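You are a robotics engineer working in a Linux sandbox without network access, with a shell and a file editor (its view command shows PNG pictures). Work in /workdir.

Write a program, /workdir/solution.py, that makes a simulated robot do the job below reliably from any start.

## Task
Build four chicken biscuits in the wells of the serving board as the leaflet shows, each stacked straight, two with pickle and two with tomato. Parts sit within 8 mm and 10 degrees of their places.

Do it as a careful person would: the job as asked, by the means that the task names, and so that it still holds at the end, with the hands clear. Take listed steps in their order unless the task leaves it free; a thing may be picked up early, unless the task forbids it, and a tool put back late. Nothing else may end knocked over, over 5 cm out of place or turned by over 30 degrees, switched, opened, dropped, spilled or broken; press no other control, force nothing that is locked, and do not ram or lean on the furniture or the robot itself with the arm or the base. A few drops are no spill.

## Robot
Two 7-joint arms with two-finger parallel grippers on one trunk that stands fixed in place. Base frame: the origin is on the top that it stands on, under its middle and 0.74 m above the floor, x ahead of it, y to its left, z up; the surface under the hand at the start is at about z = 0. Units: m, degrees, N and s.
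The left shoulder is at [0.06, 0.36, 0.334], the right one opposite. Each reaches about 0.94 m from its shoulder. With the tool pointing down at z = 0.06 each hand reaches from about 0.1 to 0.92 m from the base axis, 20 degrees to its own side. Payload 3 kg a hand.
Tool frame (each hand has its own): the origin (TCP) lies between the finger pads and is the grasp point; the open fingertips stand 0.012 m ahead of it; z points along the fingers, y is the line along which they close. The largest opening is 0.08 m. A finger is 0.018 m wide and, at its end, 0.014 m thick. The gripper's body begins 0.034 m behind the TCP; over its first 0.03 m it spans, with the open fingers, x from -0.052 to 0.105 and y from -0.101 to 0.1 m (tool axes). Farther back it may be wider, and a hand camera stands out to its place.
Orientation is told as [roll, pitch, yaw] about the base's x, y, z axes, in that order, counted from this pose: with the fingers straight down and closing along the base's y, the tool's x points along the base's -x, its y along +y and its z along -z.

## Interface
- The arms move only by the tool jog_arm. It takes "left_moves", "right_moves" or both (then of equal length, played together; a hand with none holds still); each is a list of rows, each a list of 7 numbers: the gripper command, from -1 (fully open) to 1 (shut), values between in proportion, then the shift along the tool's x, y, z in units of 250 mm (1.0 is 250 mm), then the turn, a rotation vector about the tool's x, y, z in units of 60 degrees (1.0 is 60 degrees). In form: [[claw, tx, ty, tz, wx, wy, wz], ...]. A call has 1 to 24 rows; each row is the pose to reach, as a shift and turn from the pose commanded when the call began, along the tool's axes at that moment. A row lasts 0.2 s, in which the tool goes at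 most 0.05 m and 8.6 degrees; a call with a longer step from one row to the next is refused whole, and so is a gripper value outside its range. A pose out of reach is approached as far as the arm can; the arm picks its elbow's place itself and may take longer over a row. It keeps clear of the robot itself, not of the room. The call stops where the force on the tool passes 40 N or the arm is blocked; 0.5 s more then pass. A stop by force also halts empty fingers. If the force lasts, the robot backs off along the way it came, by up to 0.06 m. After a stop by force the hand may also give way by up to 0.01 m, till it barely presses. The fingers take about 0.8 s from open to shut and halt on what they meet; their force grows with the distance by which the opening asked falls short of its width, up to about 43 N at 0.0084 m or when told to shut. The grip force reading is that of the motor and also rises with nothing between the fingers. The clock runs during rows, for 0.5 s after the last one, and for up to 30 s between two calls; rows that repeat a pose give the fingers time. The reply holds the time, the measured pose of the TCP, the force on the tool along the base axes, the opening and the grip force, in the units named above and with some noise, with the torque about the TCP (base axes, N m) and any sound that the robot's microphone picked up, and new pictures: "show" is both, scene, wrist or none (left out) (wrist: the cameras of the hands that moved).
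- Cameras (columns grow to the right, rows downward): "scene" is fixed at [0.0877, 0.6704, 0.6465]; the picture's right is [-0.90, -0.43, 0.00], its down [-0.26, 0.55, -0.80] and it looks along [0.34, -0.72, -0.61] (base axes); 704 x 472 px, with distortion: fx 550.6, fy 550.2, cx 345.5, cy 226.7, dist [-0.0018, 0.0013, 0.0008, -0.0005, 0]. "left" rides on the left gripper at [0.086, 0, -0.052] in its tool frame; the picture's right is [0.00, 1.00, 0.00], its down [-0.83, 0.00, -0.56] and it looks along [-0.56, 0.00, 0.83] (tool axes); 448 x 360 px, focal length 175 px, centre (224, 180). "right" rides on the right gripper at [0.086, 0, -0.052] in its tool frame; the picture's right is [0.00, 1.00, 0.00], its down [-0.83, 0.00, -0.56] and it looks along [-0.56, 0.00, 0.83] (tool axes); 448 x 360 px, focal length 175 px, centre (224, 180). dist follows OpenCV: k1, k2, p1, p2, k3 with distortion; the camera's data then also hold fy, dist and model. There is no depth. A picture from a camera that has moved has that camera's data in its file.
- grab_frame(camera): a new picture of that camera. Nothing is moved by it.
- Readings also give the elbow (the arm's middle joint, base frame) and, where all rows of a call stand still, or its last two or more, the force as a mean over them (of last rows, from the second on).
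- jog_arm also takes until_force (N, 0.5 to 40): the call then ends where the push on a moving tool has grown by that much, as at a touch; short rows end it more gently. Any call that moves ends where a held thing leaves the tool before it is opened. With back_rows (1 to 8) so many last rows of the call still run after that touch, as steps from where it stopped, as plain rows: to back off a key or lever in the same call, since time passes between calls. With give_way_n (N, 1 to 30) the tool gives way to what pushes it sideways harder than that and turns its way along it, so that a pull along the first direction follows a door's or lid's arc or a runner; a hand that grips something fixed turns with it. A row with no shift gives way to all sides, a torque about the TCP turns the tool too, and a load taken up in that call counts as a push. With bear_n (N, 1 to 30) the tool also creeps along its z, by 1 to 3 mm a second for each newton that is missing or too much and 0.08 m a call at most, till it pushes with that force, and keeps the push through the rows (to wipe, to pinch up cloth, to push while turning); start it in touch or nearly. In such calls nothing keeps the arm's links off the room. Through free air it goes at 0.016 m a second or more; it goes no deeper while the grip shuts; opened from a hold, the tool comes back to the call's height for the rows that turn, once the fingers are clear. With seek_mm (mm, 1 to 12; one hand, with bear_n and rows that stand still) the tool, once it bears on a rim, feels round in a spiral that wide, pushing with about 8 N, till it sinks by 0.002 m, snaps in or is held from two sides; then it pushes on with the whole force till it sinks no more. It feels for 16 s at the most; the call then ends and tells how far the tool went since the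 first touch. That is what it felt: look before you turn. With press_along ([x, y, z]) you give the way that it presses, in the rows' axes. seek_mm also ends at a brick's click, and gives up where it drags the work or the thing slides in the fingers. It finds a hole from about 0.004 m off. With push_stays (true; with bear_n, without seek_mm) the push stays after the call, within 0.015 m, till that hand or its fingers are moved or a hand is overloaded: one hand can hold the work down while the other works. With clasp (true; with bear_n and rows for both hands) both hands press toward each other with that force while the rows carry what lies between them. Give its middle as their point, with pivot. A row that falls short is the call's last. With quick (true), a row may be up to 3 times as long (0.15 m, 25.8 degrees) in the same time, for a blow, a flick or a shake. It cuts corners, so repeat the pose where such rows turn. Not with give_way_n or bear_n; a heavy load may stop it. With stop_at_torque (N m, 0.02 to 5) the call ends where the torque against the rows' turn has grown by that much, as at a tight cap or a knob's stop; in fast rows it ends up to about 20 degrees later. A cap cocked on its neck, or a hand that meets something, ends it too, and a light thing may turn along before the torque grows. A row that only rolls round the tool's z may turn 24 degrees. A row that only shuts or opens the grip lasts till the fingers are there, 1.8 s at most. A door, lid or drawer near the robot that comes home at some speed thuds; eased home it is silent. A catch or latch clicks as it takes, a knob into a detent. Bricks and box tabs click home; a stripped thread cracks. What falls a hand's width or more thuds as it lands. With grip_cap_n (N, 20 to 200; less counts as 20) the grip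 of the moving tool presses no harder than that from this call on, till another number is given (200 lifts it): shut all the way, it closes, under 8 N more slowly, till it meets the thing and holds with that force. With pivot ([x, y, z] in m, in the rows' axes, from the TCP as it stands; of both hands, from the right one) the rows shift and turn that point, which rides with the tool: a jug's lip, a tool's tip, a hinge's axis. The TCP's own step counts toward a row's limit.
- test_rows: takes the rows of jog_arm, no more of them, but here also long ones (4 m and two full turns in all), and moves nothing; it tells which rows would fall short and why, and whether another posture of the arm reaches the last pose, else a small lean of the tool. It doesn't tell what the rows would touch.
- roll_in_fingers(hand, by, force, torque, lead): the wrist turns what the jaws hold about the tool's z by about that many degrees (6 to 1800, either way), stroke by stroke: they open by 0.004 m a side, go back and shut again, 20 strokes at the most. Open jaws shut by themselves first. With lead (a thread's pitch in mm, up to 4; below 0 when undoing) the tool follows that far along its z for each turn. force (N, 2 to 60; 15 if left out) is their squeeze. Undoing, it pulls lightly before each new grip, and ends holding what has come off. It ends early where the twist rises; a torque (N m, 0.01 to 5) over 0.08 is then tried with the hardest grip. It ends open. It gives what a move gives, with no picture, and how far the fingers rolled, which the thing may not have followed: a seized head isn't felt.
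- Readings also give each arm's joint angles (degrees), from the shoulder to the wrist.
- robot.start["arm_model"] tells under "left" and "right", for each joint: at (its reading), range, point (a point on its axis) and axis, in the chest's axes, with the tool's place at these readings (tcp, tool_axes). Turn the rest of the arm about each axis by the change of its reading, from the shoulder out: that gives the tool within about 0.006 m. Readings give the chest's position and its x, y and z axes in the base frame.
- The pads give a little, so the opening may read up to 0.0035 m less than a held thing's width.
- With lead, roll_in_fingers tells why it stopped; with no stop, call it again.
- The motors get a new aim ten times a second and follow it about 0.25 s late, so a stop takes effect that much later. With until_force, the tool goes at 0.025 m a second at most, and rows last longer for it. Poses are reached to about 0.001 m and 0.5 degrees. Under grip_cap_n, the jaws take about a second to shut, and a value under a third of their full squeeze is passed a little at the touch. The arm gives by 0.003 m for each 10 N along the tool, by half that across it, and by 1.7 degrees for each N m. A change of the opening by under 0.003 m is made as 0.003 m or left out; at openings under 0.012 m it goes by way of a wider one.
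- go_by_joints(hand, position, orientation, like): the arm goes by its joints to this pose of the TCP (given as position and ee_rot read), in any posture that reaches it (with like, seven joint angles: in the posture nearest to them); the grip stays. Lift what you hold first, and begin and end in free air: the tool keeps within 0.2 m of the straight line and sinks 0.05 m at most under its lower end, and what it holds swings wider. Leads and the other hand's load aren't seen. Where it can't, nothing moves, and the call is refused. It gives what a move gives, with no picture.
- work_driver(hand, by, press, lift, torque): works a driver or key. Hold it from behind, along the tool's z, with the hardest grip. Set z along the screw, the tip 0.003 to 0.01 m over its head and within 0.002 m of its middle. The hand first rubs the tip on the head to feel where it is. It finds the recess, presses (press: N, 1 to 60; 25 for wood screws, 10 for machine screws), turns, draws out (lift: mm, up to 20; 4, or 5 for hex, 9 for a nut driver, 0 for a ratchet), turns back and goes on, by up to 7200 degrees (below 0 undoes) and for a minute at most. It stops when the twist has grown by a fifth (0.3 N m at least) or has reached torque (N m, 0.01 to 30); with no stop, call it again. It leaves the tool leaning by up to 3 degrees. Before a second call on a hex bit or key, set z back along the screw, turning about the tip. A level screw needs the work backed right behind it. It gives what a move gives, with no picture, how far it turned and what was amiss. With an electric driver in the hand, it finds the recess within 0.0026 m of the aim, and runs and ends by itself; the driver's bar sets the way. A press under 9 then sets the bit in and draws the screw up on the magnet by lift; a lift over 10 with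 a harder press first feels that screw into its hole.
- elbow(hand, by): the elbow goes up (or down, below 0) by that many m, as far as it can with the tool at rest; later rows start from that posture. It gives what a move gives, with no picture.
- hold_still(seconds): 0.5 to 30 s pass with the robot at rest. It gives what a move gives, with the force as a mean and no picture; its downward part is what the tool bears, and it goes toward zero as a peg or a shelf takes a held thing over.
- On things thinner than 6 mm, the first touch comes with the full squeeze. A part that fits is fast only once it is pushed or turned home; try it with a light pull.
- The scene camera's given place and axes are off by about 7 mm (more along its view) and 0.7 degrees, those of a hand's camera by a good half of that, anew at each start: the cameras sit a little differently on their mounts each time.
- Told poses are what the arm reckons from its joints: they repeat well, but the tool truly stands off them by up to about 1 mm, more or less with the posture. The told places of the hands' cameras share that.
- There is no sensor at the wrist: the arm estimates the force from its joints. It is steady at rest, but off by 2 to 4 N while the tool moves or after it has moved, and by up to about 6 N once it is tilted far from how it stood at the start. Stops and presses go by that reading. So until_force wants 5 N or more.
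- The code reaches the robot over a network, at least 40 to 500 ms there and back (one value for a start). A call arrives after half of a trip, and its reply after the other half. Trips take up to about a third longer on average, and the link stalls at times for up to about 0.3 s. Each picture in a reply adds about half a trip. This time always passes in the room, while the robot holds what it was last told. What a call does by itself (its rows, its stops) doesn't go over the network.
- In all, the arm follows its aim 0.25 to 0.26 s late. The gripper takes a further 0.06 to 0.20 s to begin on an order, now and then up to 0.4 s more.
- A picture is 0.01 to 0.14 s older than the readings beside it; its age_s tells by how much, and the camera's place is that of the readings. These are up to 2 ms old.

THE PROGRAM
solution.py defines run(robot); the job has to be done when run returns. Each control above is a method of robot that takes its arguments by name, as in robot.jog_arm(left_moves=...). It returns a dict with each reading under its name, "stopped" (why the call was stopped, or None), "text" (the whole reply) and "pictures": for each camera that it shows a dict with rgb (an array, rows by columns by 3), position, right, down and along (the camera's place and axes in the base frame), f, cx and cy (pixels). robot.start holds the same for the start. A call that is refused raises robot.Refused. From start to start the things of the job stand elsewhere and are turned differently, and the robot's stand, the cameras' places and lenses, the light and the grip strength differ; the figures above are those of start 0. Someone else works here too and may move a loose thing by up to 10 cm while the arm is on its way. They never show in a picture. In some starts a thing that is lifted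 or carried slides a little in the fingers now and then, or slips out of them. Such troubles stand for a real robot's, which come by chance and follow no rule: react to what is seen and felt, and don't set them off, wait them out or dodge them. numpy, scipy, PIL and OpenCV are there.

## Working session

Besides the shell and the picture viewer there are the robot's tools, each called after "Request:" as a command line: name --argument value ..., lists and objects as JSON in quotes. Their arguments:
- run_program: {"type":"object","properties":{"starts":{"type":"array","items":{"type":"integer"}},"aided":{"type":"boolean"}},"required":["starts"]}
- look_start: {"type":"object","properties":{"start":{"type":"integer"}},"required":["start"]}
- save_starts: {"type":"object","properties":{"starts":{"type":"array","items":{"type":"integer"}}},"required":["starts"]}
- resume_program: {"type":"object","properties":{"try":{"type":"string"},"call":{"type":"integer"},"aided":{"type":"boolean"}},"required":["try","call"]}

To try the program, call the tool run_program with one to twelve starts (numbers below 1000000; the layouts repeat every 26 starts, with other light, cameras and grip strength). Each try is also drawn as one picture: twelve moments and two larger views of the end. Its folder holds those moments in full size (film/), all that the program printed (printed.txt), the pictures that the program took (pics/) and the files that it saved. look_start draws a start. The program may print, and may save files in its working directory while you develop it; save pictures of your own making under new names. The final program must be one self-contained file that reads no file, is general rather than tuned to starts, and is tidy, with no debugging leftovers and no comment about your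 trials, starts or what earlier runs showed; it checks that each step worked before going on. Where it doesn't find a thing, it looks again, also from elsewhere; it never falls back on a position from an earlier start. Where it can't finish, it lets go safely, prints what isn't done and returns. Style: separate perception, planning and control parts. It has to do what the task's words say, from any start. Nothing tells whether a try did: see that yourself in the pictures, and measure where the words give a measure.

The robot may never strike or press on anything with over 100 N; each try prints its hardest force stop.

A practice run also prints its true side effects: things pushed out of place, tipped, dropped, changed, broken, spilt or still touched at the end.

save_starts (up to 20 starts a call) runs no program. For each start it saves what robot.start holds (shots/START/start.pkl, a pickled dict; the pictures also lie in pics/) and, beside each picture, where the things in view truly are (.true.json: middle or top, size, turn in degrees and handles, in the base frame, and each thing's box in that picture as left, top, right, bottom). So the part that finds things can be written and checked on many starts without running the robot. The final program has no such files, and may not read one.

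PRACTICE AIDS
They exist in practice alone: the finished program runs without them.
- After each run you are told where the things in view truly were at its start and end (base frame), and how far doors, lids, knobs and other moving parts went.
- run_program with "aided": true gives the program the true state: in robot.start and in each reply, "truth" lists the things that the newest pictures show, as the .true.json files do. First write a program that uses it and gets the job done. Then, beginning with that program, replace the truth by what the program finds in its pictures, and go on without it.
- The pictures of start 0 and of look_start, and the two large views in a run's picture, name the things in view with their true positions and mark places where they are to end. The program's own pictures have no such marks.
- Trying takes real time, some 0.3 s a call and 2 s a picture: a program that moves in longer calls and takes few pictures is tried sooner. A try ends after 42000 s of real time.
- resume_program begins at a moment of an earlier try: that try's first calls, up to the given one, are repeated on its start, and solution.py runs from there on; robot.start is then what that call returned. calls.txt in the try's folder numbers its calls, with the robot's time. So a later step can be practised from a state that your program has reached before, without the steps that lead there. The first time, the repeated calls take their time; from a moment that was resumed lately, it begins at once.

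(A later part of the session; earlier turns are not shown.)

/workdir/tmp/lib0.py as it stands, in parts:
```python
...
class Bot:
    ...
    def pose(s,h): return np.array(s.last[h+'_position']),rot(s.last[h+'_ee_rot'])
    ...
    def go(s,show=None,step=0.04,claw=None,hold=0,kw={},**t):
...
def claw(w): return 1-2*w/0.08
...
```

```bash
cd /workdir; for d in runs/008_start3 runs/008_start6 runs/008_start8; do echo "== $d"; grep -h 'k=\|^tomato\|^pickle' $d/printed.txt | sed 's/ | /,/g; s/  */ /g' | cut -c1-110 | head -24; done; grep -n "moving" runs/008_start0/solution.py
```

```text
== runs/008_start3
tomato [0.393, -0.339]
direct k=1.0,0.3/0.6/0.9 ,-1.4/1.8/1.2 ,0.0/0.8/1.0 ,0.3/0.3/1.0 ,-1.4/1.9/1.1 ,0.0/0.5/0.9 
moving k=1.0,-1.4/1.9/1.6 ,0.0/1.0/1.6 ,0.3/0.6/1.6 ,-1.4/1.7/1.5 ,0.0/0.8/1.5 ,0.3/0.2/1.6 
two k=1.0,-1.1/2.2/1.2 ,0.3/0.9/1.1 ,-1.1/2.2/1.2 ,0.3/0.8/1.1 ,-1.1/1.9/1.1 ,0.3/0.4/1.2 
moving k=2.0,-0.4/2.1/1.2S,-0.4/1.9/1.4S,0.2/1.4/1.5 ,-0.4/0.0/2.0 ,-0.1/0.2/1.6 ,-0.1/0.3/1.6 
two k=2.0,-0.1/0.1/1.1 ,-0.1/0.1/1.1 ,-0.1/0.1/1.1 ,-0.1/0.1/1.2 ,-0.1/0.1/1.2 ,-0.1/0.0/1.2 
direct k=2.0,-0.1/0.2/0.9 ,-0.1/0.1/0.9 ,-0.1/0.1/0.9 ,-0.1/0.1/1.0 ,-0.1/0.1/1.0 ,-0.1/0.0/1.0 
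moving k=3.0,0.1/0.8/1.7 ,-1.5/2.0/1.7 ,-0.2/0.3/1.5 ,0.1/0.8/1.6 ,-1.5/2.3/1.9 ,-0.2/0.2/1.6 
pickle [0.463, -0.337]
direct k=1.5,0.5/0.0/0.9 ,0.5/0.1/0.9 ,0.5/0.0/1.0 ,0.3/0.2/1.0 ,0.3/0.1/1.1 ,0.3/0.0/0.9 
moving k=1.5,0.3/0.1/1.6 ,0.0/0.1/1.6 ,0.0/0.0/1.7 ,0.0/0.0/1.5 ,0.0/0.2/1.5 ,0.0/0.1/1.6 
two k=1.5,0.0/0.1/1.1 ,0.0/0.0/1.1 ,0.0/0.0/1.3 ,0.0/0.0/1.2 ,0.3/0.3/1.1 ,0.3/0.1/1.2 
moving k=2.5,0.2/0.1/1.6 ,0.2/0.1/1.6 ,0.2/0.0/1.7 ,0.5/0.0/1.6 ,0.5/0.0/2.3 ,0.2/0.1/1.6 
two k=2.5,0.2/0.1/1.8 ,0.5/0.2/1.2 ,0.5/0.0/1.3 ,-0.3/0.1/1.2 ,-0.6/0.1/1.3 ,-0.6/0.0/1.2 
direct k=2.5,-0.3/0.1/1.0 ,-0.3/0.0/0.9 ,-0.3/0.0/1.0 ,-0.3/0.1/1.2 ,-0.3/0.1/1.1 ,-0.3/0.2/1.0 
moving k=3.5,-0.4/0.1/1.8 ,-0.4/0.0/1.6 ,-0.4/0.1/2.0 ,0.4/0.1/1.5 ,0.4/0.1/1.5 ,0.4/0.0/1.6 
== runs/008_start6
tomato [0.374, -0.283]
direct k=1.0,0.3/1.2/1.0 ,-0.4/0.1/1.8 ,-0.4/0.1/1.0 ,-0.4/0.1/1.0 ,-0.4/0.1/1.1 ,-0.4/0.0/1.0 
moving k=1.0,-0.4/0.1/1.6 ,-0.4/0.0/1.7 ,-0.4/0.2/1.6 ,-0.4/0.1/1.6 ,-0.4/0.1/1.7 ,-0.4/0.0/1.7 
two k=1.0,-0.4/0.0/1.2 ,-0.4/0.0/1.2 ,-0.4/0.1/1.3 ,-0.4/0.0/1.2 ,-0.4/0.0/1.2 ,-0.4/0.0/1.3 
moving k=2.0,-0.4/0.4/1.6 ,-0.4/0.3/1.6 ,-0.4/0.2/1.7 ,-0.3/0.1/1.6 ,-0.3/0.0/1.6 ,-0.3/0.0/1.7 
two k=2.0,-0.3/0.1/1.2 ,-0.3/0.1/1.2 ,-0.3/0.0/1.3 ,-0.3/0.1/1.2 ,-0.3/0.0/1.2 ,-0.3/0.1/1.3 
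direct k=2.0,-0.3/0.0/1.0 ,-0.3/0.1/1.0 ,-0.3/0.0/1.1 ,-0.3/0.1/1.0 ,-0.3/0.0/1.2 ,-0.3/0.1/1.1 
moving k=3.0,-0.1/0.3/1.6 ,0.0/0.9/1.6 ,0.1/0.2/6.3 ,0.1/0.4/6.3 ,-0.5/0.0/1.8 ,-0.5/0.0/1.6 
pickle [0.444, -0.281]
direct k=1.5,-1.6/1.7/1.0 ,-1.5/1.7/1.0 ,-1.4/1.9/1.0 ,-1.6/1.4/1.2 ,-1.5/1.7/1.0 ,-1.6/2.1/1.1 
moving k=1.5,1.2/0.0/2.1 ,-1.6/1.4/1.8 ,-1.6/1.2/1.7 ,-1.6/1.4/1.8 ,-1.6/0.9/1.6 ,-1.6/0.6/1.9 
two k=1.5,-1.5/1.6/1.2 ,-1.6/1.9/1.4 ,-1.8/0.8/1.5 ,-1.6/1.4/1.2 ,-1.8/1.5/1.4 ,-1.6/0.7/1.5 
moving k=2.5,-1.0/1.2/1.3S,0.3/0.7/1.7S,-1.4/1.4/1.6 ,-0.1/1.1/1.4S,0.1/0.5/1.4S,-0.8/1.5/1.3S
two k=2.5,-1.0/0.9/1.4S,0.3/0.5/1.2 ,-1.0/1.1/1.4S,0.3/0.7/1.2 ,-1.1/1.4/1.4S,0.3/0.2/1.4 
direct k=2.5,-1.3/1.7/1.3 ,-0.1/1.2/1.4S,0.1/0.8/1.2 ,-0.6/1.2/1.1S,-1.0/1.4/1.2S,0.3/0.6/1.1 
moving k=3.5,0.4/0.1/1.1S,-1.5/1.3/1.6 ,-0.3/0.9/1.2S,-0.1/1.4/1.6 ,0.0/1.1/1.6 ,-1.6/0.9/1.9 
== runs/008_start8
tomato [0.387, -0.23]
direct k=1.0,0.3/0.3/1.0 ,-1.2/2.4/1.2 ,0.1/1.2/1.1 ,0.3/0.2/1.1 ,-1.4/1.7/1.2 ,0.1/1.0/1.0 
moving k=1.0,0.2/0.3/1.7 ,-1.4/1.9/1.6 ,-0.1/0.9/1.7 ,0.1/0.7/1.7 ,-1.4/2.0/1.9 ,-0.1/0.6/1.7 
two k=1.0,0.2/1.1/1.2 ,-1.1/2.9/1.2 ,0.1/1.0/1.2 ,0.2/0.5/1.3 ,-1.2/2.3/1.3 ,0.1/1.1/1.2 
moving k=2.0,0.1/0.0/2.1 ,0.1/0.1/1.7 ,0.1/0.1/1.7 ,0.1/0.2/1.7 ,0.1/0.1/1.7 ,0.1/0.1/1.6 
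two k=2.0,0.1/0.1/1.2 ,0.1/0.1/1.3 ,0.1/0.0/1.4 ,0.1/0.0/1.2 ,0.1/0.0/1.3 ,0.1/0.1/1.2 
direct k=2.0,0.1/0.1/1.2 ,0.1/0.0/1.0 ,0.1/0.1/1.0 ,0.1/0.1/1.0 ,0.1/0.0/1.2 ,0.1/0.1/1.0 
moving k=3.0,0.2/0.1/1.6 ,0.4/0.3/1.6 ,0.4/0.1/1.7 ,0.4/0.0/1.6 ,0.4/0.0/1.6 ,0.4/0.1/1.6 
pickle [0.457, -0.225]
direct k=1.5,0.1/0.6/1.5 ,-1.6/1.7/1.2 ,-1.1/2.3/1.0 ,0.1/0.8/1.0 ,0.2/0.4/1.0 ,-1.5/1.2/1.2 
moving k=1.5,0.1/0.8/1.9 ,-1.8/1.1/1.7 ,1.2/0.0/2.4 ,-1.8/0.6/1.6 ,-1.8/1.1/1.8 ,-1.8/1.3/1.9 
two k=1.5,-1.2/2.1/1.3 ,-1.6/2.3/1.5 ,-1.2/1.6/1.3 ,-1.2/1.7/1.3 ,-1.2/2.3/1.2 ,-3.2/14.3/1.4 
moving k=2.5,0.1/0.5/1.7 ,0.5/0.4/1.8 ,0.0/0.5/1.7 ,0.5/0.8/2.2 ,0.0/0.3/1.6 ,0.3/0.8/1.8 
two k=2.5,0.0/0.9/1.2 ,0.1/0.6/1.2 ,-0.9/1.7/1.2 ,0.1/1.1/1.2 ,-1.4/1.3/1.5 ,-0.1/1.0/1.3 
direct k=2.5,0.1/0.9/1.0 ,0.5/0.8/1.7 ,0.4/0.0/1.8 ,-0.1/0.5/1.1 ,0.1/0.6/1.3 ,0.1/0.0/1.7 
moving k=3.5,-0.7/1.6/1.4S,-0.5/1.2/1.4S,-0.7/0.8/1.4S,-0.9/1.5/1.9 ,-3.7/0.8/1.3S,0.1/0.3/1.9S
53:        for mode,k in [('direct',1+e),('moving',1+e),('two',1+e),('moving',2+e),('two',2+e),('direct',2+e),('moving',3+e)]:
58:                if mode=='moving': rows=[[claw(w),0.0004*s/0.25,0,0,0,0,0] for s in (1,-1,1,0)]
```

```bash
cd /workdir; grep -n -B6 -A3 "force on the tool\|stopped in row.*N" runs/006_start0/printed.txt runs/007_start0/printed.txt runs/008_start*/printed.txt | cut -c1-260 | head -50; sed -n 1,200p runs/006_start0/printed.txt | grep -n "ask 0.0410 w 0.0425" 
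```

```text
runs/006_start0/printed.txt-18-right [ 0.374  -0.346   0.0465] [0, 0, 0] -> [0.3736, -0.3465, 0.0461] [0.0, 0.2, -0.1] F [0.1, 0.7, 0.2] w 0.0471 0.6 t 20.6 None
runs/006_start0/printed.txt-19-   truth tomato slice [0.373, -0.347, 0.038] [0.048, 0.048, 0.008] 0 107.0
runs/006_start0/printed.txt-20-right [ 0.374 -0.346  0.017] [0, 0, 0] -> [0.374, -0.3465, 0.0164] [0.0, 0.2, -0.1] F [-0.4, 0.6, 2.1] w 0.0471 0.5 t 22.3 None
runs/006_start0/printed.txt-21-  ask 0.0600 w 0.0601 F 0.1 [-0.5, 0.8, 2.1] [0.3739, -0.3465, 0.0164] 24.1 None None
runs/006_start0/printed.txt-22-right [ 0.374  -0.346   0.0265] [0, 0, 0] -> [0.374, -0.3465, 0.0263] [0.0, 0.1, -0.1] F [0.6, 0.0, -0.5] w 0.0601 0.1 t 25.0 None
runs/006_start0/printed.txt-23-right [ 0.374  -0.346   0.0165] [0, 0, 0] -> [0.3739, -0.3465, 0.0164] [0.0, 0.2, -0.1] F [-0.5, -0.4, 2.2] w 0.0601 0.0 t 26.5 None
runs/006_start0/printed.txt:24:  ask 0.0465 w 0.0465 F 1.2 [-0.4, -0.3, 2.0] [0.3739, -0.3466, 0.0164] 27.8 stopped in row 1 (right hand): the held thing left the tool; the commanded pose is now the measured one None
runs/006_start0/printed.txt-25-  ask 0.0465 w 0.0465 F 1.3 [-0.5, -0.4, 2.3] [0.3739, -0.3465, 0.0164] 28.9 None None
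runs/006_start0/printed.txt-26-   truth tomato slice [0.374, -0.347, 0.008] [0.048, 0.048, 0.008] 0 107.0
runs/006_start0/printed.txt-27-right [ 0.374  -0.346   0.0465] [0, 0, 0] -> [0.374, -0.3464, 0.0468] [0.0, 0.2, -0.1] F [-1.0, 0.9, -0.5] w 0.0465 0.8 t 30.6 None
--
runs/008_start3/printed.txt-12-direct  k=2.0 | -0.1/0.2/0.9  | -0.1/0.1/0.9  | -0.1/0.1/0.9  | -0.1/0.1/1.0  | -0.1/0.1/1.0  | -0.1/0.0/1.0 
runs/008_start3/printed.txt-13-moving  k=3.0 | 0.1/0.8/1.7  | -1.5/2.0/1.7  | -0.2/0.3/1.5  | 0.1/0.8/1.6  | -1.5/2.3/1.9  | -0.2/0.2/1.6 
runs/008_start3/printed.txt-14-right [ 0.393 -0.339  0.06 ] [0, 0, 0] -> [0.3929, -0.3397, 0.0599] [0.0, -0.1, 0.0] F [-0.9, -0.6, -2.1] w 0.0578 0.0 t 102.7 None
runs/008_start3/printed.txt-15-pickle [0.463, -0.337]
runs/008_start3/printed.txt-16-right [ 0.463 -0.337  0.06 ] [0, 0, 0] -> [0.4632, -0.337, 0.0606] [0.0, 0.1, 0.0] F [-2.0, 0.8, -1.2] w 0.054 0.0 t 103.7 None
runs/008_start3/printed.txt-17-right [ 0.463  -0.337   0.0268] [0, 0, 0] -> [0.4631, -0.3369, 0.0266] [0.0, -0.1, 0.0] F [0.4, -0.3, -0.4] w 0.054 0.1 t 104.6 None
runs/008_start3/printed.txt:18:right [ 0.463  -0.337   0.0168] [0, 0, 0] -> [0.4633, -0.3366, 0.0228] [0.6, -0.1, 0.1] F [-0.3, -2.1, 0.1] w 0.054 0.3 t 105.9 stopped in row 3 (right hand): the force on the tool passed its limit at 46 N (the readings are from 
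runs/008_start3/printed.txt-19-direct  k=1.5 | 0.5/0.0/0.9  | 0.5/0.1/0.9  | 0.5/0.0/1.0  | 0.3/0.2/1.0  | 0.3/0.1/1.1  | 0.3/0.0/0.9 
runs/008_start3/printed.txt-20-moving  k=1.5 | 0.3/0.1/1.6  | 0.0/0.1/1.6  | 0.0/0.0/1.7  | 0.0/0.0/1.5  | 0.0/0.2/1.5  | 0.0/0.1/1.6 
runs/008_start3/printed.txt-21-two     k=1.5 | 0.0/0.1/1.1  | 0.0/0.0/1.1  | 0.0/0.0/1.3  | 0.0/0.0/1.2  | 0.3/0.3/1.1  | 0.3/0.1/1.2 
91:  ask 0.0410 w 0.0425 F 5.2 [-0.4, 0.3, 2.6] [0.3174, -0.3489, 0.0175] 103.7 None None
92:  ask 0.0410 w 0.0425 F 5.5 [-0.5, 0.5, 3.0] [0.3174, -0.3489, 0.0175] 104.9 None None
```

```bash
cd /workdir; grep -n -B4 -A2 "passed its limit" runs/00[5-7]_start0/printed.txt | cut -c1-330 | head -30; sed -n 84,100p runs/006_start0/printed.txt | cut -c1-200; python3 -c "
import json;d=json.load(open('shots/0/pics/000_scene.true.json'));print(json.dumps(d)[:900])"
```

```text
runs/005_start0/printed.txt-111-  ask 0.0480 w 0.0484 F 0.0 [0.4, 2.5, 0.7] 163.1 None None
runs/005_start0/printed.txt-112-  ask 0.0380 w 0.0353 F 3.3 [0.5, 2.8, 1.3] 164.5 stopped in row 4 (right hand): the held thing left the tool; the commanded pose is now the measured one None
runs/005_start0/printed.txt-113-right [ 0.444  -0.345   0.0675] [0, 0, 0] -> [0.4429, -0.346, 0.0665] [0.1, 0.0, -0.1] F [0.7, 0.1, -0.3] w 0.0384 0.0 t 166.6 None
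runs/005_start0/printed.txt-114-[{'name': 'pickle slice', 'centre': [0.234, -0.35, 0.008], 'size': [0.042, 0.042, 0.008], 'yaw': -27.0, 'tilt': 0, 'foot_top_z': [0.004, 0.012]}, {'name': 'pickle slice', 'centre': [0.443, -0.346, 0.008], 'size': [0.042, 0.042, 0.008], 'yaw': 171.0, 'tilt': 0, 'foot_top_z': [0.004, 0.012]}]
runs/005_start0/printed.txt:115:right [ 0.444 -0.345  0.018] [0, 0, 0] -> [0.444, -0.3455, 0.0236] [0.1, 0.1, -0.1] F [0.2, -0.1, 1.9] w 0.0384 0.1 t 168.2 stopped in row 4 (right hand): the force on the tool passed its limit at 72 N (the readings are from after the stop); the commanded pose is now the measured one
runs/005_start0/printed.txt-116-  ask 0.0540 w 0.0542 F 0.1 [0.1, -0.2, 1.7] 170.0 None None
runs/005_start0/printed.txt-117-right [ 0.444 -0.345  0.1  ] [0, 0, 0] -> [0.4431, -0.3447, 0.0998] [0.1, 0.1, -0.1] F [0.6, 0.3, 0.0] w 0.0542 0.0 t 171.4 None
right [ 0.444 -0.345  0.017] [0, 0, 0] -> [0.4573, -0.3457, 0.0161] [0.1, 0.1, -0.1] F [-0.4, 0.3, 1.7] w 0.0394 0.9 t 94.5 None
  ask 0.0540 w 0.0542 F 0.0 [-0.4, 0.6, 1.9] [0.4573, -0.3457, 0.0161] 96.3 None None
right [ 0.444 -0.345  0.1  ] [0, 0, 0] -> [0.457, -0.3455, 0.0998] [0.1, 0.1, -0.1] F [0.3, 0.4, -0.7] w 0.0542 0.0 t 97.6 None
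pickle
right [ 0.234 -0.35   0.1  ] [0, 0, 0] -> [0.3173, -0.3486, 0.1001] [0.0, 0.1, -0.1] F [1.0, -0.1, 1.7] w 0.0542 0.1 t 99.4 None
right [ 0.234 -0.35   0.028] [0, 0, 0] -> [0.3179, -0.349, 0.0276] [0.1, 0.1, -0.1] F [0.1, 0.4, 2.0] w 0.0542 0.2 t 101.0 None
right [ 0.234 -0.35   0.018] [0, 0, 0] -> [0.3174, -0.3488, 0.0175] [0.1, 0.1, -0.1] F [-0.5, 0.6, 2.7] w 0.0542 0.1 t 102.4 None
  ask 0.0410 w 0.0425 F 5.2 [-0.4, 0.3, 2.6] [0.3174, -0.3489, 0.0175] 103.7 None None
  ask 0.0410 w 0.0425 F 5.5 [-0.5, 0.5, 3.0] [0.3174, -0.3489, 0.0175] 104.9 None None
   truth pickle slice [0.234, -0.35, 0.008] [0.042, 0.042, 0.008] 0 -27.0
right [ 0.234 -0.35   0.048] [0, 0, 0] -> [0.3175, -0.3489, 0.048] [0.1, 0.1, -0.1] F [-0.7, 0.4, -1.8] w 0.0425 5.2 t 106.5 None
   truth pickle slice [0.234, -0.35, 0.008] [0.042, 0.042, 0.008] 0 -27.0
  ask 0.0540 w 0.0536 F 0.0 [-0.6, 0.3, -1.6] [0.3175, -0.3489, 0.048] 108.4 None None
right [ 0.234 -0.35   0.028] [0, 0, 0] -> [0.3177, -0.349, 0.0275] [0.1, 0.1, -0.1] F [1.0, 1.1, 3.0] w 0.0536 0.0 t 109.7 None
right [ 0.234 -0.35   0.018] [0, 0, 0] -> [0.3172, -0.349, 0.018] [0.1, 0.1, -0.1] F [-0.4, 0.2, 1.6] w 0.0536 0.1 t 111.1 None
  ask 0.0400 w 0.0415 F 8.7 [-0.4, 0.3, 2.3] [0.3172, -0.349, 0.018] 112.4 None None
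  ask 0.0400 w 0.0415 F 7.8 [-0.5, 0.2, 1.8] [0.3172, -0.349, 0.018] 113.6 None None
{"time_s": 0.0, "things": [{"name": "serving board", "centre": [0.322, -0.05, 0.009], "size": [0.2, 0.27, 0.017], "yaw": -82.0, "tilt": 0, "foot_top_z": [0.0, 0.017], "box": [322, 218, 478, 315]}, {"name": "biscuit base", "centre": [0.202, 0.161, 0.012], "size": [0.054, 0.054, 0.016], "yaw": -95.0, "tilt": 0, "foot_top_z": [0.004, 0.02], "box": [402, 347, 426, 376]}, {"name": "fried chicken round", "centre": [0.232, -0.25, 0.013], "size": [0.055, 0.055, 0.017], "yaw": -58.0, "tilt": 0, "foot_top_z": [0.004, 0.021], "box": [461, 203, 487, 222]}, {"name": "pickle slice", "centre": [0.234, -0.35, 0.008], "size": [0.042, 0.042, 0.008], "yaw": -27.0, "tilt": 0, "foot_top_z": [0.004, 0.012], "box": [475, 183, 487, 196]}, {"name": "biscuit crown", "centre": [0.211, 0.261, 0.015], "size": [0.054, 0.054, 0.022], "yaw": -2.0, "tilt": 0, "foot_top_z": [0.004, 0.026], "box": [370, 396, 411, 437]}, {
```

```bash
cd /workdir; cat > tmp/body.py <<'EOF'
def run(robot):
    import builtins
    f=open('out.txt','w'); global print
    print=lambda *a: (builtins.print(*a,file=f),f.flush())
    b=Bot(robot)
    b.go(left=([0.40,0.28,0.25],[0,0,0]),right=([0.38,-0.25,0.28],[0,0,0]),show='both')
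    h='right'; T=b.last['truth']
    name,D,z='pickle',0.042,0.0186
    xy=max([t['centre'][:2] for t in T if name in t['name']])
    for i in range(2):
        b.go(**{h:([*xy,0.06],[0,0,0])},claw=claw(D+0.008),show='wrist')
        xy=min([t['centre'][:2] for t in b.last['truth'] if name in t['name']],key=lambda c:np.hypot(c[0]-xy[0],c[1]-xy[1]))
    b.go(**{h:([*xy,z+0.01],[0,0,0])},step=0.02)
    b.go(**{h:([*xy,z],[0,0,0])},step=0.005,hold=1)
    still=lambda w:[claw(w),0,0,0,0,0,0]
    def trial(tag,wo,w,rows=None,n=6,**kw):
        out=[]
        for rep in range(n):
            L=robot.jog_arm(right_moves=[still(0.056)])
            L=robot.jog_arm(right_moves=[still(wo)]*3)
            t0=L['time_s']; w0=L['right_grip_width']
            try: L=robot.jog_arm(right_moves=rows or [still(w)],**kw)
            except robot.Refused as e: out.append(str(e)[:80]); break
            out.append('%.1f/%.1f/%.1f%s'%(1000*(L['right_grip_width']-w),L['right_gripper_force'],L['time_s']-t0,'S' if L['stopped'] else ''))
        print('#',tag,' '.join(out))
        b.last=robot.jog_arm(right_moves=[still(0.05)]); b.claw[h]=claw(0.05)
    w=0.0405
    for wo in (0.050,0.0436,0.045,0.047,0.0525,0.060,0.075): trial('open%.1f'%(wo*1000),wo,w)
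    trial('ramp10',0.05,w,[still(x) for x in np.linspace(0.05,w,11)[1:]],n=4)
    trial('rampmv',0.05,w,[[claw(x),0.0004*(i%2)/0.25,0,0,0,0,0] for i,x in enumerate(np.linspace(0.05,w,22)[1:])],n=4)
    trial('quick',0.05,w,quick=True)
    trial('until',0.05,w,until_force=10)
    for dx,ww in ((0.006,w),(0.010,w),(0.013,w-0.0008)):
        b.cmd[h]=b.pose(h); b.go(**{h:([xy[0]+dx,xy[1],z],[0,0,0])},step=0.005,hold=1)
        trial('dx%.0f'%(dx*1000),0.05,ww)
    b.cmd[h]=b.pose(h); b.go(**{h:([xy[0],xy[1],z+0.003],[0,0,0])},step=0.005,hold=1)
    trial('high',0.05,w)
    b.cmd[h]=b.pose(h); b.go(**{h:([xy[0],xy[1],z],[0,0,0])},step=0.005,hold=1)
    trial('again',0.05,w)
    b.cmd[h]=b.pose(h)
    b.go(**{h:([*xy,0.06],[0,0,0])})
EOF
cat tmp/lib0.py tmp/body.py > solution.py
```

```text
(no output)
```

Request:
run_program --starts '[0,6,8]' --aided true

```text
start 0: the program ran to its end; ended at 456 s after 303 calls; force stops 0; side effects: none; picture: runs/012_start0/film.png
truly, at the start (base frame, m): serving board middle [0.322, -0.05, 0.009], turned -82.0 degrees; biscuit base middle [0.202, 0.161, 0.012], turned -95.0 degrees; fried chicken round middle [0.232, -0.25, 0.013], turned -58.0 degrees; pickle slice middle [0.234, -0.35, 0.008], turned -27.0 degrees; biscuit crown middle [0.211, 0.261, 0.015], turned -2.0 degrees; biscuit base middle [0.272, 0.155, 0.012], turned -28.0 degrees; fried chicken round middle [0.302, -0.248, 0.013], turned 9.0 degrees; tomato slice middle [0.304, -0.348, 0.008], turned 40.0 degrees; biscuit crown middle [0.281, 0.254, 0.015], turned 65.0 degrees; biscuit base middle [0.341, 0.148, 0.012], turned 39.0 degrees; fried chicken round middle [0.372, -0.246, 0.013], turned 76.0 degrees; tomato slice middle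 [0.374, -0.346, 0.008], turned 107.0 degrees; biscuit crown middle [0.35, 0.248, 0.015], turned 132.0 degrees; biscuit base middle [0.411, 0.142, 0.012], turned 106.0 degrees; fried chicken round middle [0.442, -0.245, 0.013], turned 143.0 degrees; pickle slice middle [0.444, -0.345, 0.008], turned 174.0 degrees
truly, at the end (base frame, m): serving board middle [0.322, -0.05, 0.009], turned -82.0 degrees; biscuit base middle [0.202, 0.161, 0.012], turned -95.0 degrees; fried chicken round middle [0.232, -0.25, 0.013], turned -58.0 degrees; pickle slice middle [0.234, -0.35, 0.008], turned -27.0 degrees; biscuit crown middle [0.211, 0.261, 0.015], turned -2.0 degrees; biscuit base middle [0.272, 0.155, 0.012], turned -28.0 degrees; fried chicken round middle [0.302, -0.248, 0.013], turned 9.0 degrees; tomato slice middle [0.304, -0.348, 0.008], turned 40.0 degrees; biscuit crown middle [0.281, 0.254, 0.015], turned 65.0 degrees; biscuit base middle [0.341, 0.148, 0.012], turned 39.0 degrees; fried chicken round middle [0.372, -0.247, 0.013], turned 76.0 degrees; tomato slice middle [0.374, -0.347, 0.008], turned 107.0 degrees; biscuit crown middle [0.35, 0.248, 0.015], turned 132.0 degrees; biscuit base middle [0.411, 0.142, 0.012], turned 106.0 degrees; fried chicken round middle [0.442, -0.245, 0.013], turned 143.0 degrees; pickle slice middle [0.444, -0.345, 0.008], turned 171.0 degrees

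start 6: the program ran to its end; ended at 480 s after 303 calls; force stops 0; side effects: none; picture: runs/012_start6/film.png
truly, at the start (base frame, m): serving board middle [0.359, 0.001, 0.009], turned -88.0 degrees; biscuit base middle [0.2, 0.24, 0.012], turned -91.0 degrees; biscuit crown middle [0.202, 0.34, 0.015], turned 2.0 degrees; biscuit base middle [0.27, 0.239, 0.012], turned -24.0 degrees; fried chicken round middle [0.3, -0.185, 0.013], turned 10.0 degrees; tomato slice middle [0.304, -0.285, 0.008], turned 41.0 degrees; biscuit crown middle [0.272, 0.339, 0.015], turned 69.0 degrees; biscuit base middle [0.34, 0.237, 0.012], turned 43.0 degrees; fried chicken round middle [0.37, -0.183, 0.013], turned 77.0 degrees; tomato slice middle [0.374, -0.283, 0.008], turned 108.0 degrees; biscuit crown middle [0.342, 0.337, 0.015], turned 136.0 degrees; biscuit base middle [0.41, 0.236, 0.012], turned 110.0 degrees; fried chicken round middle [0.44, -0.181, 0.013], turned 144.0 degrees; pickle slice middle [0.444, -0.281, 0.008], turned 175.0 degrees; biscuit crown middle [0.411, 0.336, 0.015], turned -157.0 degrees; corn cob middle [0.417, -0.414, 0.038], turned 110.0 degrees
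truly, at the end (base frame, m): serving board middle [0.359, 0.001, 0.009], turned -88.0 degrees; biscuit base middle [0.2, 0.24, 0.012], turned -91.0 degrees; fried chicken round middle [0.231, -0.188, 0.013], turned -57.0 degrees; pickle slice middle [0.234, -0.288, 0.008], turned -26.0 degrees; biscuit crown middle [0.202, 0.34, 0.015], turned 2.0 degrees; biscuit base middle [0.27, 0.239, 0.012], turned -24.0 degrees; fried chicken round middle [0.301, -0.186, 0.013], turned 10.0 degrees; tomato slice middle [0.304, -0.286, 0.008], turned 41.0 degrees; biscuit crown middle [0.272, 0.339, 0.015], turned 69.0 degrees; biscuit base middle [0.34, 0.237, 0.012], turned 43.0 degrees; fried chicken round middle [0.371, -0.184, 0.013], turned 77.0 degrees; tomato slice middle [0.374, -0.284, 0.008], turned 108.0 degrees; biscuit crown middle [0.342, 0.337, 0.015], turned 136.0 degrees; biscuit base middle [0.41, 0.236, 0.012], turned 110.0 degrees; fried chicken round middle [0.441, -0.182, 0.013], turned 144.0 degrees; pickle slice middle [0.442, -0.281, 0.008], turned 171.0 degrees

start 8: the program ran to its end; ended at 413 s after 303 calls; force stops 0; side effects: none; picture: runs/012_start8/film.png
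truly, at the start (base frame, m): serving board middle [0.312, 0.069, 0.009], turned -92.0 degrees; biscuit base middle [0.211, 0.259, 0.012], turned -81.0 degrees; fried chicken round middle [0.24, -0.142, 0.013], turned -54.0 degrees; pickle slice middle [0.248, -0.242, 0.008], turned -23.0 degrees; biscuit crown middle [0.195, 0.358, 0.015], turned 12.0 degrees; biscuit base middle [0.28, 0.271, 0.012], turned -14.0 degrees; fried chicken round middle [0.31, -0.136, 0.013], turned 13.0 degrees; tomato slice middle [0.318, -0.236, 0.008], turned 44.0 degrees; biscuit crown middle [0.264, 0.37, 0.015], turned 79.0 degrees; biscuit base middle [0.349, 0.282, 0.012], turned 53.0 degrees; fried chicken round middle [0.379, -0.131, 0.013], turned 80.0 degrees; tomato slice middle [0.387, -0.23, 0.008], turned 111.0 degrees; biscuit crown middle [0.333, 0.381, 0.015], turned 146.0 degrees; biscuit base middle [0.418, 0.294, 0.012], turned 120.0 degrees; fried chicken round middle [0.449, -0.125, 0.013], turned 147.0 degrees; pickle slice middle [0.457, -0.225, 0.008], turned 178.0 degrees
truly, at the end (base frame, m): serving board middle [0.312, 0.069, 0.009], turned -92.0 degrees; biscuit base middle [0.211, 0.259, 0.012], turned -81.0 degrees; fried chicken round middle [0.24, -0.142, 0.013], turned -55.0 degrees; pickle slice middle [0.248, -0.242, 0.008], turned -24.0 degrees; biscuit crown middle [0.195, 0.358, 0.015], turned 12.0 degrees; biscuit base middle [0.28, 0.271, 0.012], turned -14.0 degrees; fried chicken round middle [0.31, -0.137, 0.013], turned 12.0 degrees; tomato slice middle [0.318, -0.236, 0.008], turned 43.0 degrees; biscuit crown middle [0.264, 0.37, 0.015], turned 79.0 degrees; biscuit base middle [0.349, 0.282, 0.012], turned 53.0 degrees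; fried chicken round middle [0.38, -0.131, 0.013], turned 79.0 degrees; tomato slice middle [0.387, -0.231, 0.008], turned 110.0 degrees; biscuit crown middle [0.333, 0.381, 0.015], turned 146.0 degrees; biscuit base middle [0.418, 0.294, 0.012], turned 120.0 degrees; fried chicken round middle [0.449, -0.126, 0.013], turned 146.0 degrees; pickle slice middle [0.452, -0.225, 0.008], turned -171.0 degrees
```

```bash
cd /workdir; for d in runs/012_*; do echo "== $d"; grep -h '^#' $d/out.txt | cut -c1-200; done
```

```text
== runs/012_start0
# open50.0 -0.5/0.7/1.2 -0.2/0.6/1.1 -0.2/0.3/1.1 0.1/1.1/1.2 0.1/1.0/1.1 -2.1/1.8/1.1
# open43.6 0.1/0.2/1.4 0.1/1.3/1.5 0.4/0.7/1.4 0.4/0.0/1.4 0.4/0.0/1.5 0.4/0.1/1.4
# open45.0 0.4/0.1/0.9 0.4/0.1/1.1 0.4/0.0/1.2 0.4/0.1/1.1 0.4/0.1/1.1 0.4/0.1/1.2
# open47.0 0.4/0.1/1.1 0.4/0.1/1.2 0.4/0.0/1.1 0.4/0.0/1.2 0.4/0.0/1.2 0.4/0.1/1.3
# open52.5 0.4/0.1/1.1 0.4/0.1/1.2 0.4/0.1/1.1 0.4/0.1/1.3 0.4/0.2/1.1 0.4/0.0/1.2
# open60.0 0.4/0.1/1.2 0.4/0.1/1.2 0.4/0.1/1.3 0.4/0.0/1.2 0.4/0.0/1.3 0.4/0.0/1.3
# open75.0 0.4/0.1/1.3 0.4/0.1/5.8 0.4/0.1/5.8 0.4/0.5/5.7 0.4/0.1/1.8 0.4/0.0/5.7
# ramp10 0.4/0.3/3.3 0.4/0.1/3.2 0.4/0.0/3.3 0.4/0.0/2.8
# rampmv 0.4/0.0/9.8 0.4/0.0/5.0 0.4/0.1/4.9 0.4/0.0/5.1
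# quick 0.4/0.1/1.2 0.4/0.0/1.1 0.4/0.1/1.1 0.4/0.0/1.2 0.4/0.0/1.1 0.4/0.0/1.1
# until 0.4/0.0/1.1 0.4/0.0/1.1 0.4/0.1/1.1 0.4/0.0/1.1 0.4/0.2/1.2 0.4/0.2/5.7
# dx6 0.4/0.2/1.1 0.4/0.1/1.1 0.4/0.0/1.2 0.4/0.0/1.1 0.4/0.1/1.1 0.4/0.1/1.2
# dx10 0.4/0.1/1.1 0.4/0.1/1.1 0.4/0.0/1.2 0.4/0.1/1.1 0.4/0.1/1.1 0.4/0.1/1.2
# dx13 0.3/0.7/5.7 0.3/0.7/1.1 0.3/0.2/1.2 0.3/0.1/1.2 0.3/0.1/1.1 0.3/0.1/1.7
# high -0.5/0.6/1.2 -0.2/0.3/1.1 -0.2/0.4/1.1 -0.2/0.3/1.2 -0.2/0.4/1.1 -0.2/0.4/1.1
# again -0.2/0.1/1.1 -0.2/0.0/1.2 0.1/0.4/1.1 0.1/0.5/1.2 0.1/0.4/1.2 0.1/0.3/5.7
== runs/012_start6
# open50.0 -0.3/0.9/1.0 -0.1/0.6/1.2 0.1/0.4/1.0 0.3/0.1/1.6 1.0/0.0/1.9 0.1/0.4/1.0
# open43.6 0.4/0.1/1.3 0.4/1.2/1.4 0.1/1.0/1.4 0.3/0.8/1.4 0.1/0.0/1.3 0.1/0.1/1.3
# open45.0 0.3/0.1/1.7 0.9/0.0/1.7 0.1/0.5/1.0 0.3/0.2/5.6 0.3/0.1/1.6 -1.8/1.8/1.0
# open47.0 0.1/1.0/1.1 0.3/0.8/5.7 0.4/0.3/5.7 -2.1/1.4/1.3 0.0/0.2/1.1 0.1/1.0/1.1
# open52.5 0.3/0.6/5.6 0.9/0.0/1.9 0.1/0.5/1.2 0.3/0.5/5.6 0.1/0.1/1.7 0.4/0.1/1.0
# open60.0 0.4/0.4/1.1 0.9/0.0/2.0 0.1/0.8/1.0 0.3/0.8/5.6 0.4/1.0/5.6 0.9/0.1/2.0
# open75.0 -0.1/0.4/1.2 0.0/1.2/1.0 0.0/0.1/1.2 0.1/0.8/1.0 0.1/0.7/5.6 0.1/0.0/1.9
# ramp10 0.3/0.7/3.4 0.4/0.5/3.2 -0.5/0.5/3.1 0.6/0.0/2.6
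# rampmv -0.1/0.1/5.3 0.8/0.1/4.8 0.8/0.0/4.8 0.8/0.0/4.8
# quick 0.0/0.2/1.1 0.1/0.5/1.5 0.3/1.2/5.6 0.4/0.1/5.6 0.4/0.1/5.6 -2.1/1.5/1.2
# until 0.0/0.5/1.1 0.1/0.8/1.1 0.3/1.1/5.7 -1.6/2.3/1.1 0.1/1.2/5.7 0.4/0.3/5.6
# dx6 -2.1/0.6/1.2 0.1/0.2/1.0 0.3/0.5/5.6 0.4/1.1/5.6 0.9/0.1/1.9 0.1/0.4/1.1
# dx10 0.1/0.0/1.0 0.1/0.1/1.0 0.1/0.0/1.0 0.1/0.1/1.0 0.1/0.1/1.0 0.1/0.0/1.0
# dx13 -0.1/0.1/1.0 -0.1/0.2/1.0 -0.1/0.1/1.0 -0.1/0.2/1.0 -0.1/0.0/1.0 -0.1/0.1/1.0
# high 0.1/0.1/1.1 0.1/0.0/1.1 0.1/0.1/1.1 0.1/0.1/1.0 0.1/0.1/1.0 0.1/0.0/1.0
# again 0.3/0.1/5.7 0.4/0.1/5.7 0.1/0.0/1.8 0.4/0.3/5.7 -2.1/1.1/1.3 0.0/0.7/1.1
== runs/012_start8
# open50.0 -0.1/0.9/1.1 0.1/0.5/1.0 -1.6/1.5/1.0 -1.6/1.3/1.3 -1.2/2.1/1.0 -0.3/1.2/1.1
# open43.6 -0.1/0.5/1.4 0.1/0.3/1.3 -1.8/1.3/1.3 -1.8/1.1/1.5 -1.8/1.1/1.4 -1.6/1.2/1.3
# open45.0 -1.6/1.4/1.3 -1.6/0.8/1.2 -1.8/1.2/1.3 -1.8/0.8/1.2 -1.6/1.2/1.2 -1.6/0.9/1.2
# open47.0 -1.6/1.4/1.2 -1.5/1.4/1.3 -0.1/0.4/1.8 0.2/0.1/1.8 -1.8/1.0/1.3 -1.9/1.4/1.2
# open52.5 0.1/0.1/1.1 -4.8/10.4/1.2 0.3/0.0/1.8 -1.8/1.8/1.2 -1.4/2.6/1.0 -1.8/1.7/1.2
# open60.0 -1.9/1.3/1.5 0.2/0.0/1.7 -1.8/1.4/1.3 -1.4/2.8/1.0 -1.8/1.0/1.2 -1.8/1.1/1.3
# open75.0 0.1/1.0/1.2 0.2/0.0/1.8 0.1/0.1/1.8 0.1/0.1/1.9 0.1/0.0/1.9 -1.9/1.1/1.5
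# ramp10 0.1/0.2/2.7 -2.0/0.8/3.1 0.3/0.0/3.2 -1.9/0.7/3.1
# rampmv 0.3/0.4/9.7 -0.2/0.2/5.4 0.8/0.1/4.8 0.8/0.1/4.8
# quick 0.1/0.0/1.0 0.2/0.0/1.7 -1.2/1.9/1.0 -1.8/1.5/1.3 -1.4/1.9/1.1 -1.8/1.7/1.2
# until -1.8/1.2/1.3 -1.8/1.0/1.2 -1.8/1.2/1.3 -1.8/1.0/1.4 -1.8/1.0/1.2 -1.5/2.1/1.1
# dx6 -1.8/1.0/1.2 -0.2/0.5/1.1 -0.1/0.7/1.1 0.1/0.8/1.0 0.2/0.1/1.7 -1.8/1.6/1.2
# dx10 0.2/0.3/5.6 -1.5/1.9/1.0 0.2/0.1/1.7 -1.9/0.9/1.3 0.2/0.0/1.7 -1.8/1.4/1.2
# dx13 0.2/0.3/1.1 -0.3/0.1/1.8 -0.3/0.2/1.1 -0.3/0.0/1.0 -0.3/0.0/1.0 -0.3/0.0/1.1
# high 0.2/1.3/1.1 -1.9/0.8/1.2 -1.4/2.1/1.0 -1.8/1.8/1.3 -1.8/1.3/1.2 0.2/0.1/1.7
# again 0.3/0.1/1.8 -1.4/2.1/1.1 -1.8/1.5/1.2 -1.8/0.9/1.2 -1.8/1.0/1.2 0.2/0.0/1.8
```

```bash
cd /workdir; python3 - <<'EOF'
s=open('tmp/body.py').read()
i=s.index("    w=0.0405\n"); j=s.index("    b.cmd[h]=b.pose(h)\n    b.go(**{h:([*xy,0.06]")
new='''    mv=lambda ws:[[claw(x),0.0004*((i+1)%2)/0.25,0,0,0,0,0] for i,x in enumerate(ws)]
    trial('base',0.05,0.0405,n=5)
    trial('40>41.2',0.048,0.0412,mv([0.040]+[0.0412]*3),n=12)
    trial('39>40.2',0.048,0.0402,mv([0.039]+[0.0402]*3),n=12)
    trial('43.2:41.5',0.0432,0.0415,n=10)
    trial('43:41',0.043,0.041,n=10)
    trial('42.6:41.6',0.0426,0.0416,n=4)
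    trial('40.5>39.6',0.048,0.0396,mv([0.0405]+[0.0396]*3),n=8)
    trial('base',0.05,0.0405,n=5)
'''
open('tmp/body.py','w').write(s[:i]+new+s[j:])
EOF
cat tmp/lib0.py tmp/body.py > solution.py
```

```text
(no output)
```

Request:
run_program --starts '[6,8]' --aided true

```text
start 6: the program ran to its end; ended at 273 s after 212 calls; force stops 0; side effects: none; picture: runs/013_start6/film.png
truly, at the start (base frame, m): serving board middle [0.359, 0.001, 0.009], turned -88.0 degrees; biscuit base middle [0.2, 0.24, 0.012], turned -91.0 degrees; biscuit crown middle [0.202, 0.34, 0.015], turned 2.0 degrees; biscuit base middle [0.27, 0.239, 0.012], turned -24.0 degrees; fried chicken round middle [0.3, -0.185, 0.013], turned 10.0 degrees; tomato slice middle [0.304, -0.285, 0.008], turned 41.0 degrees; biscuit crown middle [0.272, 0.339, 0.015], turned 69.0 degrees; biscuit base middle [0.34, 0.237, 0.012], turned 43.0 degrees; fried chicken round middle [0.37, -0.183, 0.013], turned 77.0 degrees; tomato slice middle [0.374, -0.283, 0.008], turned 108.0 degrees; biscuit crown middle [0.342, 0.337, 0.015], turned 136.0 degrees; biscuit base middle [0.41, 0.236, 0.012], turned 110.0 degrees; fried chicken round middle [0.44, -0.181, 0.013], turned 144.0 degrees; pickle slice middle [0.444, -0.281, 0.008], turned 175.0 degrees; biscuit crown middle [0.411, 0.336, 0.015], turned -157.0 degrees; corn cob middle [0.417, -0.414, 0.038], turned 110.0 degrees
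truly, at the end (base frame, m): serving board middle [0.359, 0.001, 0.009], turned -88.0 degrees; biscuit base middle [0.2, 0.24, 0.012], turned -91.0 degrees; fried chicken round middle [0.23, -0.188, 0.013], turned -57.0 degrees; pickle slice middle [0.234, -0.288, 0.008], turned -26.0 degrees; biscuit crown middle [0.202, 0.34, 0.015], turned 2.0 degrees; biscuit base middle [0.27, 0.239, 0.012], turned -24.0 degrees; fried chicken round middle [0.3, -0.185, 0.013], turned 10.0 degrees; tomato slice middle [0.304, -0.285, 0.008], turned 41.0 degrees; biscuit crown middle [0.272, 0.339, 0.015], turned 69.0 degrees; biscuit base middle [0.34, 0.237, 0.012], turned 43.0 degrees; fried chicken round middle [0.37, -0.183, 0.013], turned 77.0 degrees; tomato slice middle [0.374, -0.283, 0.008], turned 108.0 degrees; biscuit crown middle [0.342, 0.337, 0.015], turned 136.0 degrees; biscuit base middle [0.41, 0.236, 0.012], turned 110.0 degrees; fried chicken round middle [0.44, -0.181, 0.013], turned 144.0 degrees; pickle slice middle [0.442, -0.281, 0.008], turned 172.0 degrees

start 8: the program ran to its end; ended at 287 s after 212 calls; force stops 0; side effects: none; picture: runs/013_start8/film.png
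truly, at the start (base frame, m): serving board middle [0.312, 0.069, 0.009], turned -92.0 degrees; biscuit base middle [0.211, 0.259, 0.012], turned -81.0 degrees; fried chicken round middle [0.24, -0.142, 0.013], turned -54.0 degrees; pickle slice middle [0.248, -0.242, 0.008], turned -23.0 degrees; biscuit crown middle [0.195, 0.358, 0.015], turned 12.0 degrees; biscuit base middle [0.28, 0.271, 0.012], turned -14.0 degrees; fried chicken round middle [0.31, -0.136, 0.013], turned 13.0 degrees; tomato slice middle [0.318, -0.236, 0.008], turned 44.0 degrees; biscuit crown middle [0.264, 0.37, 0.015], turned 79.0 degrees; biscuit base middle [0.349, 0.282, 0.012], turned 53.0 degrees; fried chicken round middle [0.379, -0.131, 0.013], turned 80.0 degrees; tomato slice middle [0.387, -0.23, 0.008], turned 111.0 degrees; biscuit crown middle [0.333, 0.381, 0.015], turned 146.0 degrees; biscuit base middle [0.418, 0.294, 0.012], turned 120.0 degrees; fried chicken round middle [0.449, -0.125, 0.013], turned 147.0 degrees; pickle slice middle [0.457, -0.225, 0.008], turned 178.0 degrees
truly, at the end (base frame, m): serving board middle [0.312, 0.069, 0.009], turned -92.0 degrees; biscuit base middle [0.211, 0.259, 0.012], turned -81.0 degrees; fried chicken round middle [0.24, -0.142, 0.013], turned -54.0 degrees; pickle slice middle [0.248, -0.242, 0.008], turned -23.0 degrees; biscuit crown middle [0.195, 0.358, 0.015], turned 12.0 degrees; biscuit base middle [0.28, 0.271, 0.012], turned -14.0 degrees; fried chicken round middle [0.31, -0.136, 0.013], turned 13.0 degrees; tomato slice middle [0.318, -0.236, 0.008], turned 44.0 degrees; biscuit crown middle [0.264, 0.37, 0.015], turned 79.0 degrees; biscuit base middle [0.349, 0.282, 0.012], turned 53.0 degrees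; fried chicken round middle [0.379, -0.131, 0.013], turned 80.0 degrees; tomato slice middle [0.387, -0.23, 0.008], turned 111.0 degrees; biscuit crown middle [0.333, 0.381, 0.015], turned 146.0 degrees; biscuit base middle [0.418, 0.294, 0.012], turned 120.0 degrees; fried chicken round middle [0.449, -0.125, 0.013], turned 147.0 degrees; pickle slice middle [0.454, -0.225, 0.008], turned 171.0 degrees
```

```bash
cd /workdir; for d in runs/013_*; do echo "== $d"; grep -h '^#' $d/out.txt | cut -c1-220; done
```

```text
== runs/013_start6
# base -0.3/0.9/1.0 -0.1/0.6/1.2 0.1/0.4/1.0 0.3/0.1/1.6 1.0/0.0/1.9
# 40>41.2 -1.4/0.0/1.6 -1.4/0.1/1.7 -1.2/0.2/1.7 -1.2/0.1/1.7 0.2/0.1/1.9 0.3/0.0/1.9 -1.4/0.5/1.7 -1.4/0.7/1.7 -1.2/0.9/1.7 -1.2/0.2/1.6 0.2/0.1/1.9 0.3/0.1/1.9
# 39>40.2 -0.3/1.2/1.6 -1.1/0.8/1.6 0.9/0.1/1.8 -0.4/0.4/2.3 -1.1/0.4/1.6 -0.8/1.3/1.6 1.1/0.1/1.8 1.1/0.2/1.8 -0.8/0.3/1.6 -1.3/1.0/1.6 -1.2/0.4/1.6 -1.1/1.0/1.6
# 43.2:41.5 1.7/0.1/0.8 1.7/0.0/0.9 1.7/0.1/0.9 1.7/0.1/0.9 1.7/0.1/0.9 1.7/0.1/0.9 1.7/0.0/0.9 1.7/0.1/0.9 1.7/0.0/0.9 1.7/0.1/0.9
# 43:41 -0.6/0.2/1.3 -0.6/0.3/1.3 -0.5/0.5/1.4 1.4/0.0/0.8 1.4/0.0/0.8 1.4/0.1/0.9 1.4/0.1/0.9 1.4/0.2/0.9 1.4/0.0/0.9 1.4/0.0/0.9
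# 42.6:41.6 0.8/0.0/0.8 0.8/0.2/0.9 0.8/0.0/0.9 0.8/0.0/0.8
# 40.5>39.6 -1.4/1.0/1.6 -1.4/1.7/1.6 -1.5/1.3/1.6 -1.4/0.9/1.8 -1.4/1.3/1.6 -1.5/0.9/1.6 -1.5/0.6/1.6 -1.7/1.4/1.6
# base -0.3/0.6/1.0 -0.1/0.2/1.0 -0.1/0.5/1.0 0.0/0.4/1.0 0.1/0.2/1.0
== runs/013_start8
# base -0.1/0.6/1.1 0.1/0.6/1.0 -1.5/1.2/1.0 -1.6/1.5/1.3 -1.2/1.9/1.0
# 40>41.2 -0.1/0.3/2.2 -0.9/0.1/1.7 0.9/0.1/1.8 0.8/0.0/1.9 0.8/0.1/1.8 0.0/0.1/2.1 -0.1/0.1/2.3 -0.8/0.6/1.6 -0.5/0.5/1.6 -1.3/0.7/1.6 -1.0/0.2/1.7 -0.8/0.1/1.8
# 39>40.2 -0.6/0.1/1.7 -1.1/0.6/1.7 1.1/0.0/2.3 1.1/0.1/2.3 -1.8/1.2/1.8 -1.8/1.2/1.9 -0.6/0.2/1.6 0.4/0.0/1.6 -1.3/0.8/1.6 1.1/0.0/2.4 -0.6/0.9/1.6 0.1/0.1/1.7
# 43.2:41.5 -0.7/0.5/1.3 1.3/0.0/0.8 1.3/0.1/0.9 1.3/0.1/0.8 1.3/0.1/0.8 1.3/0.1/0.8 1.3/0.1/0.9 1.3/0.1/0.9 1.3/0.0/0.9 1.3/0.0/0.8
# 43:41 -1.0/0.2/1.3 -0.7/0.6/1.3 -0.4/0.6/1.3 1.6/0.0/0.8 1.6/0.0/0.8 1.6/0.1/0.9 1.6/0.1/0.8 1.6/0.1/0.9 1.6/0.1/0.8 1.6/0.0/0.8
# 42.6:41.6 1.0/0.1/0.8 1.0/0.0/0.9 1.0/0.0/0.9 1.0/0.1/0.8
# 40.5>39.6 -1.1/0.4/1.7 -0.3/1.0/2.5 -1.0/1.4/1.4S -0.1/1.1/2.5 0.7/0.9/2.1 0.7/0.5/2.2 -1.0/0.8/1.3S 0.7/0.1/2.2
# base -0.2/0.2/1.0 0.1/0.6/1.1 0.5/1.0/5.7 -1.5/1.9/1.0 0.5/0.7/5.6
```

```bash
cd /workdir; cat > tmp/body.py <<'EOF'
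def run(robot):
    import builtins
    f=open('out.txt','w'); global print
    print=lambda *a: (builtins.print(*a,file=f),f.flush())
    b=Bot(robot)
    b.go(left=([0.40,0.28,0.25],[0,0,0]),right=([0.38,-0.25,0.28],[0,0,0]),show='both')
    h='right'; T=b.last['truth']
    still=lambda w:[claw(w),0,0,0,0,0,0]
    for name,D,z,pre in [('tomato',0.048,0.0186,0.001),('pickle',0.042,0.0186,0.0008)]:
        xy=max([t['centre'][:2] for t in T if name in t['name']])
        for i in range(2):
            b.go(**{h:([*xy,0.06],[0,0,0])},claw=claw(D+0.008),show='wrist')
            xy=min([t['centre'][:2] for t in b.last['truth'] if name in t['name']],key=lambda c:np.hypot(c[0]-xy[0],c[1]-xy[1]))
        b.go(**{h:([*xy,z+0.01],[0,0,0])},step=0.02)
        b.go(**{h:([*xy,z],[0,0,0])},step=0.005,hold=1)
        out=[]; low=0
        for rep in range(40):
            L=robot.jog_arm(right_moves=[still(D+0.008)])
            t0=L['time_s']
            L=robot.jog_arm(right_moves=[still(D+pre)])
            w1=L['right_grip_width']; w=w1-0.0022; d0=L['time_s']-t0; t0=L['time_s']
            L=robot.jog_arm(right_moves=[still(w)])
            out.append('%.1f%s>%.1f/%.1f/%.1f%s'%(1000*(w1-D),'!' if d0>1.7 else '',1000*(L['right_grip_width']-w),L['right_gripper_force'],L['time_s']-t0,'S' if L['stopped'] else ''))
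            low=low+1 if L['right_gripper_force']<0.25 else 0
            if low>3: break
        print('#',name,' '.join(out))
        b.last=robot.jog_arm(right_moves=[still(D+0.008)])
        b.claw[h]=claw(D+0.008); b.cmd[h]=b.pose(h)
        b.go(**{h:([*xy,0.06],[0,0,0])})
EOF
cat tmp/lib0.py tmp/body.py > solution.py
```

```text
(no output)
```

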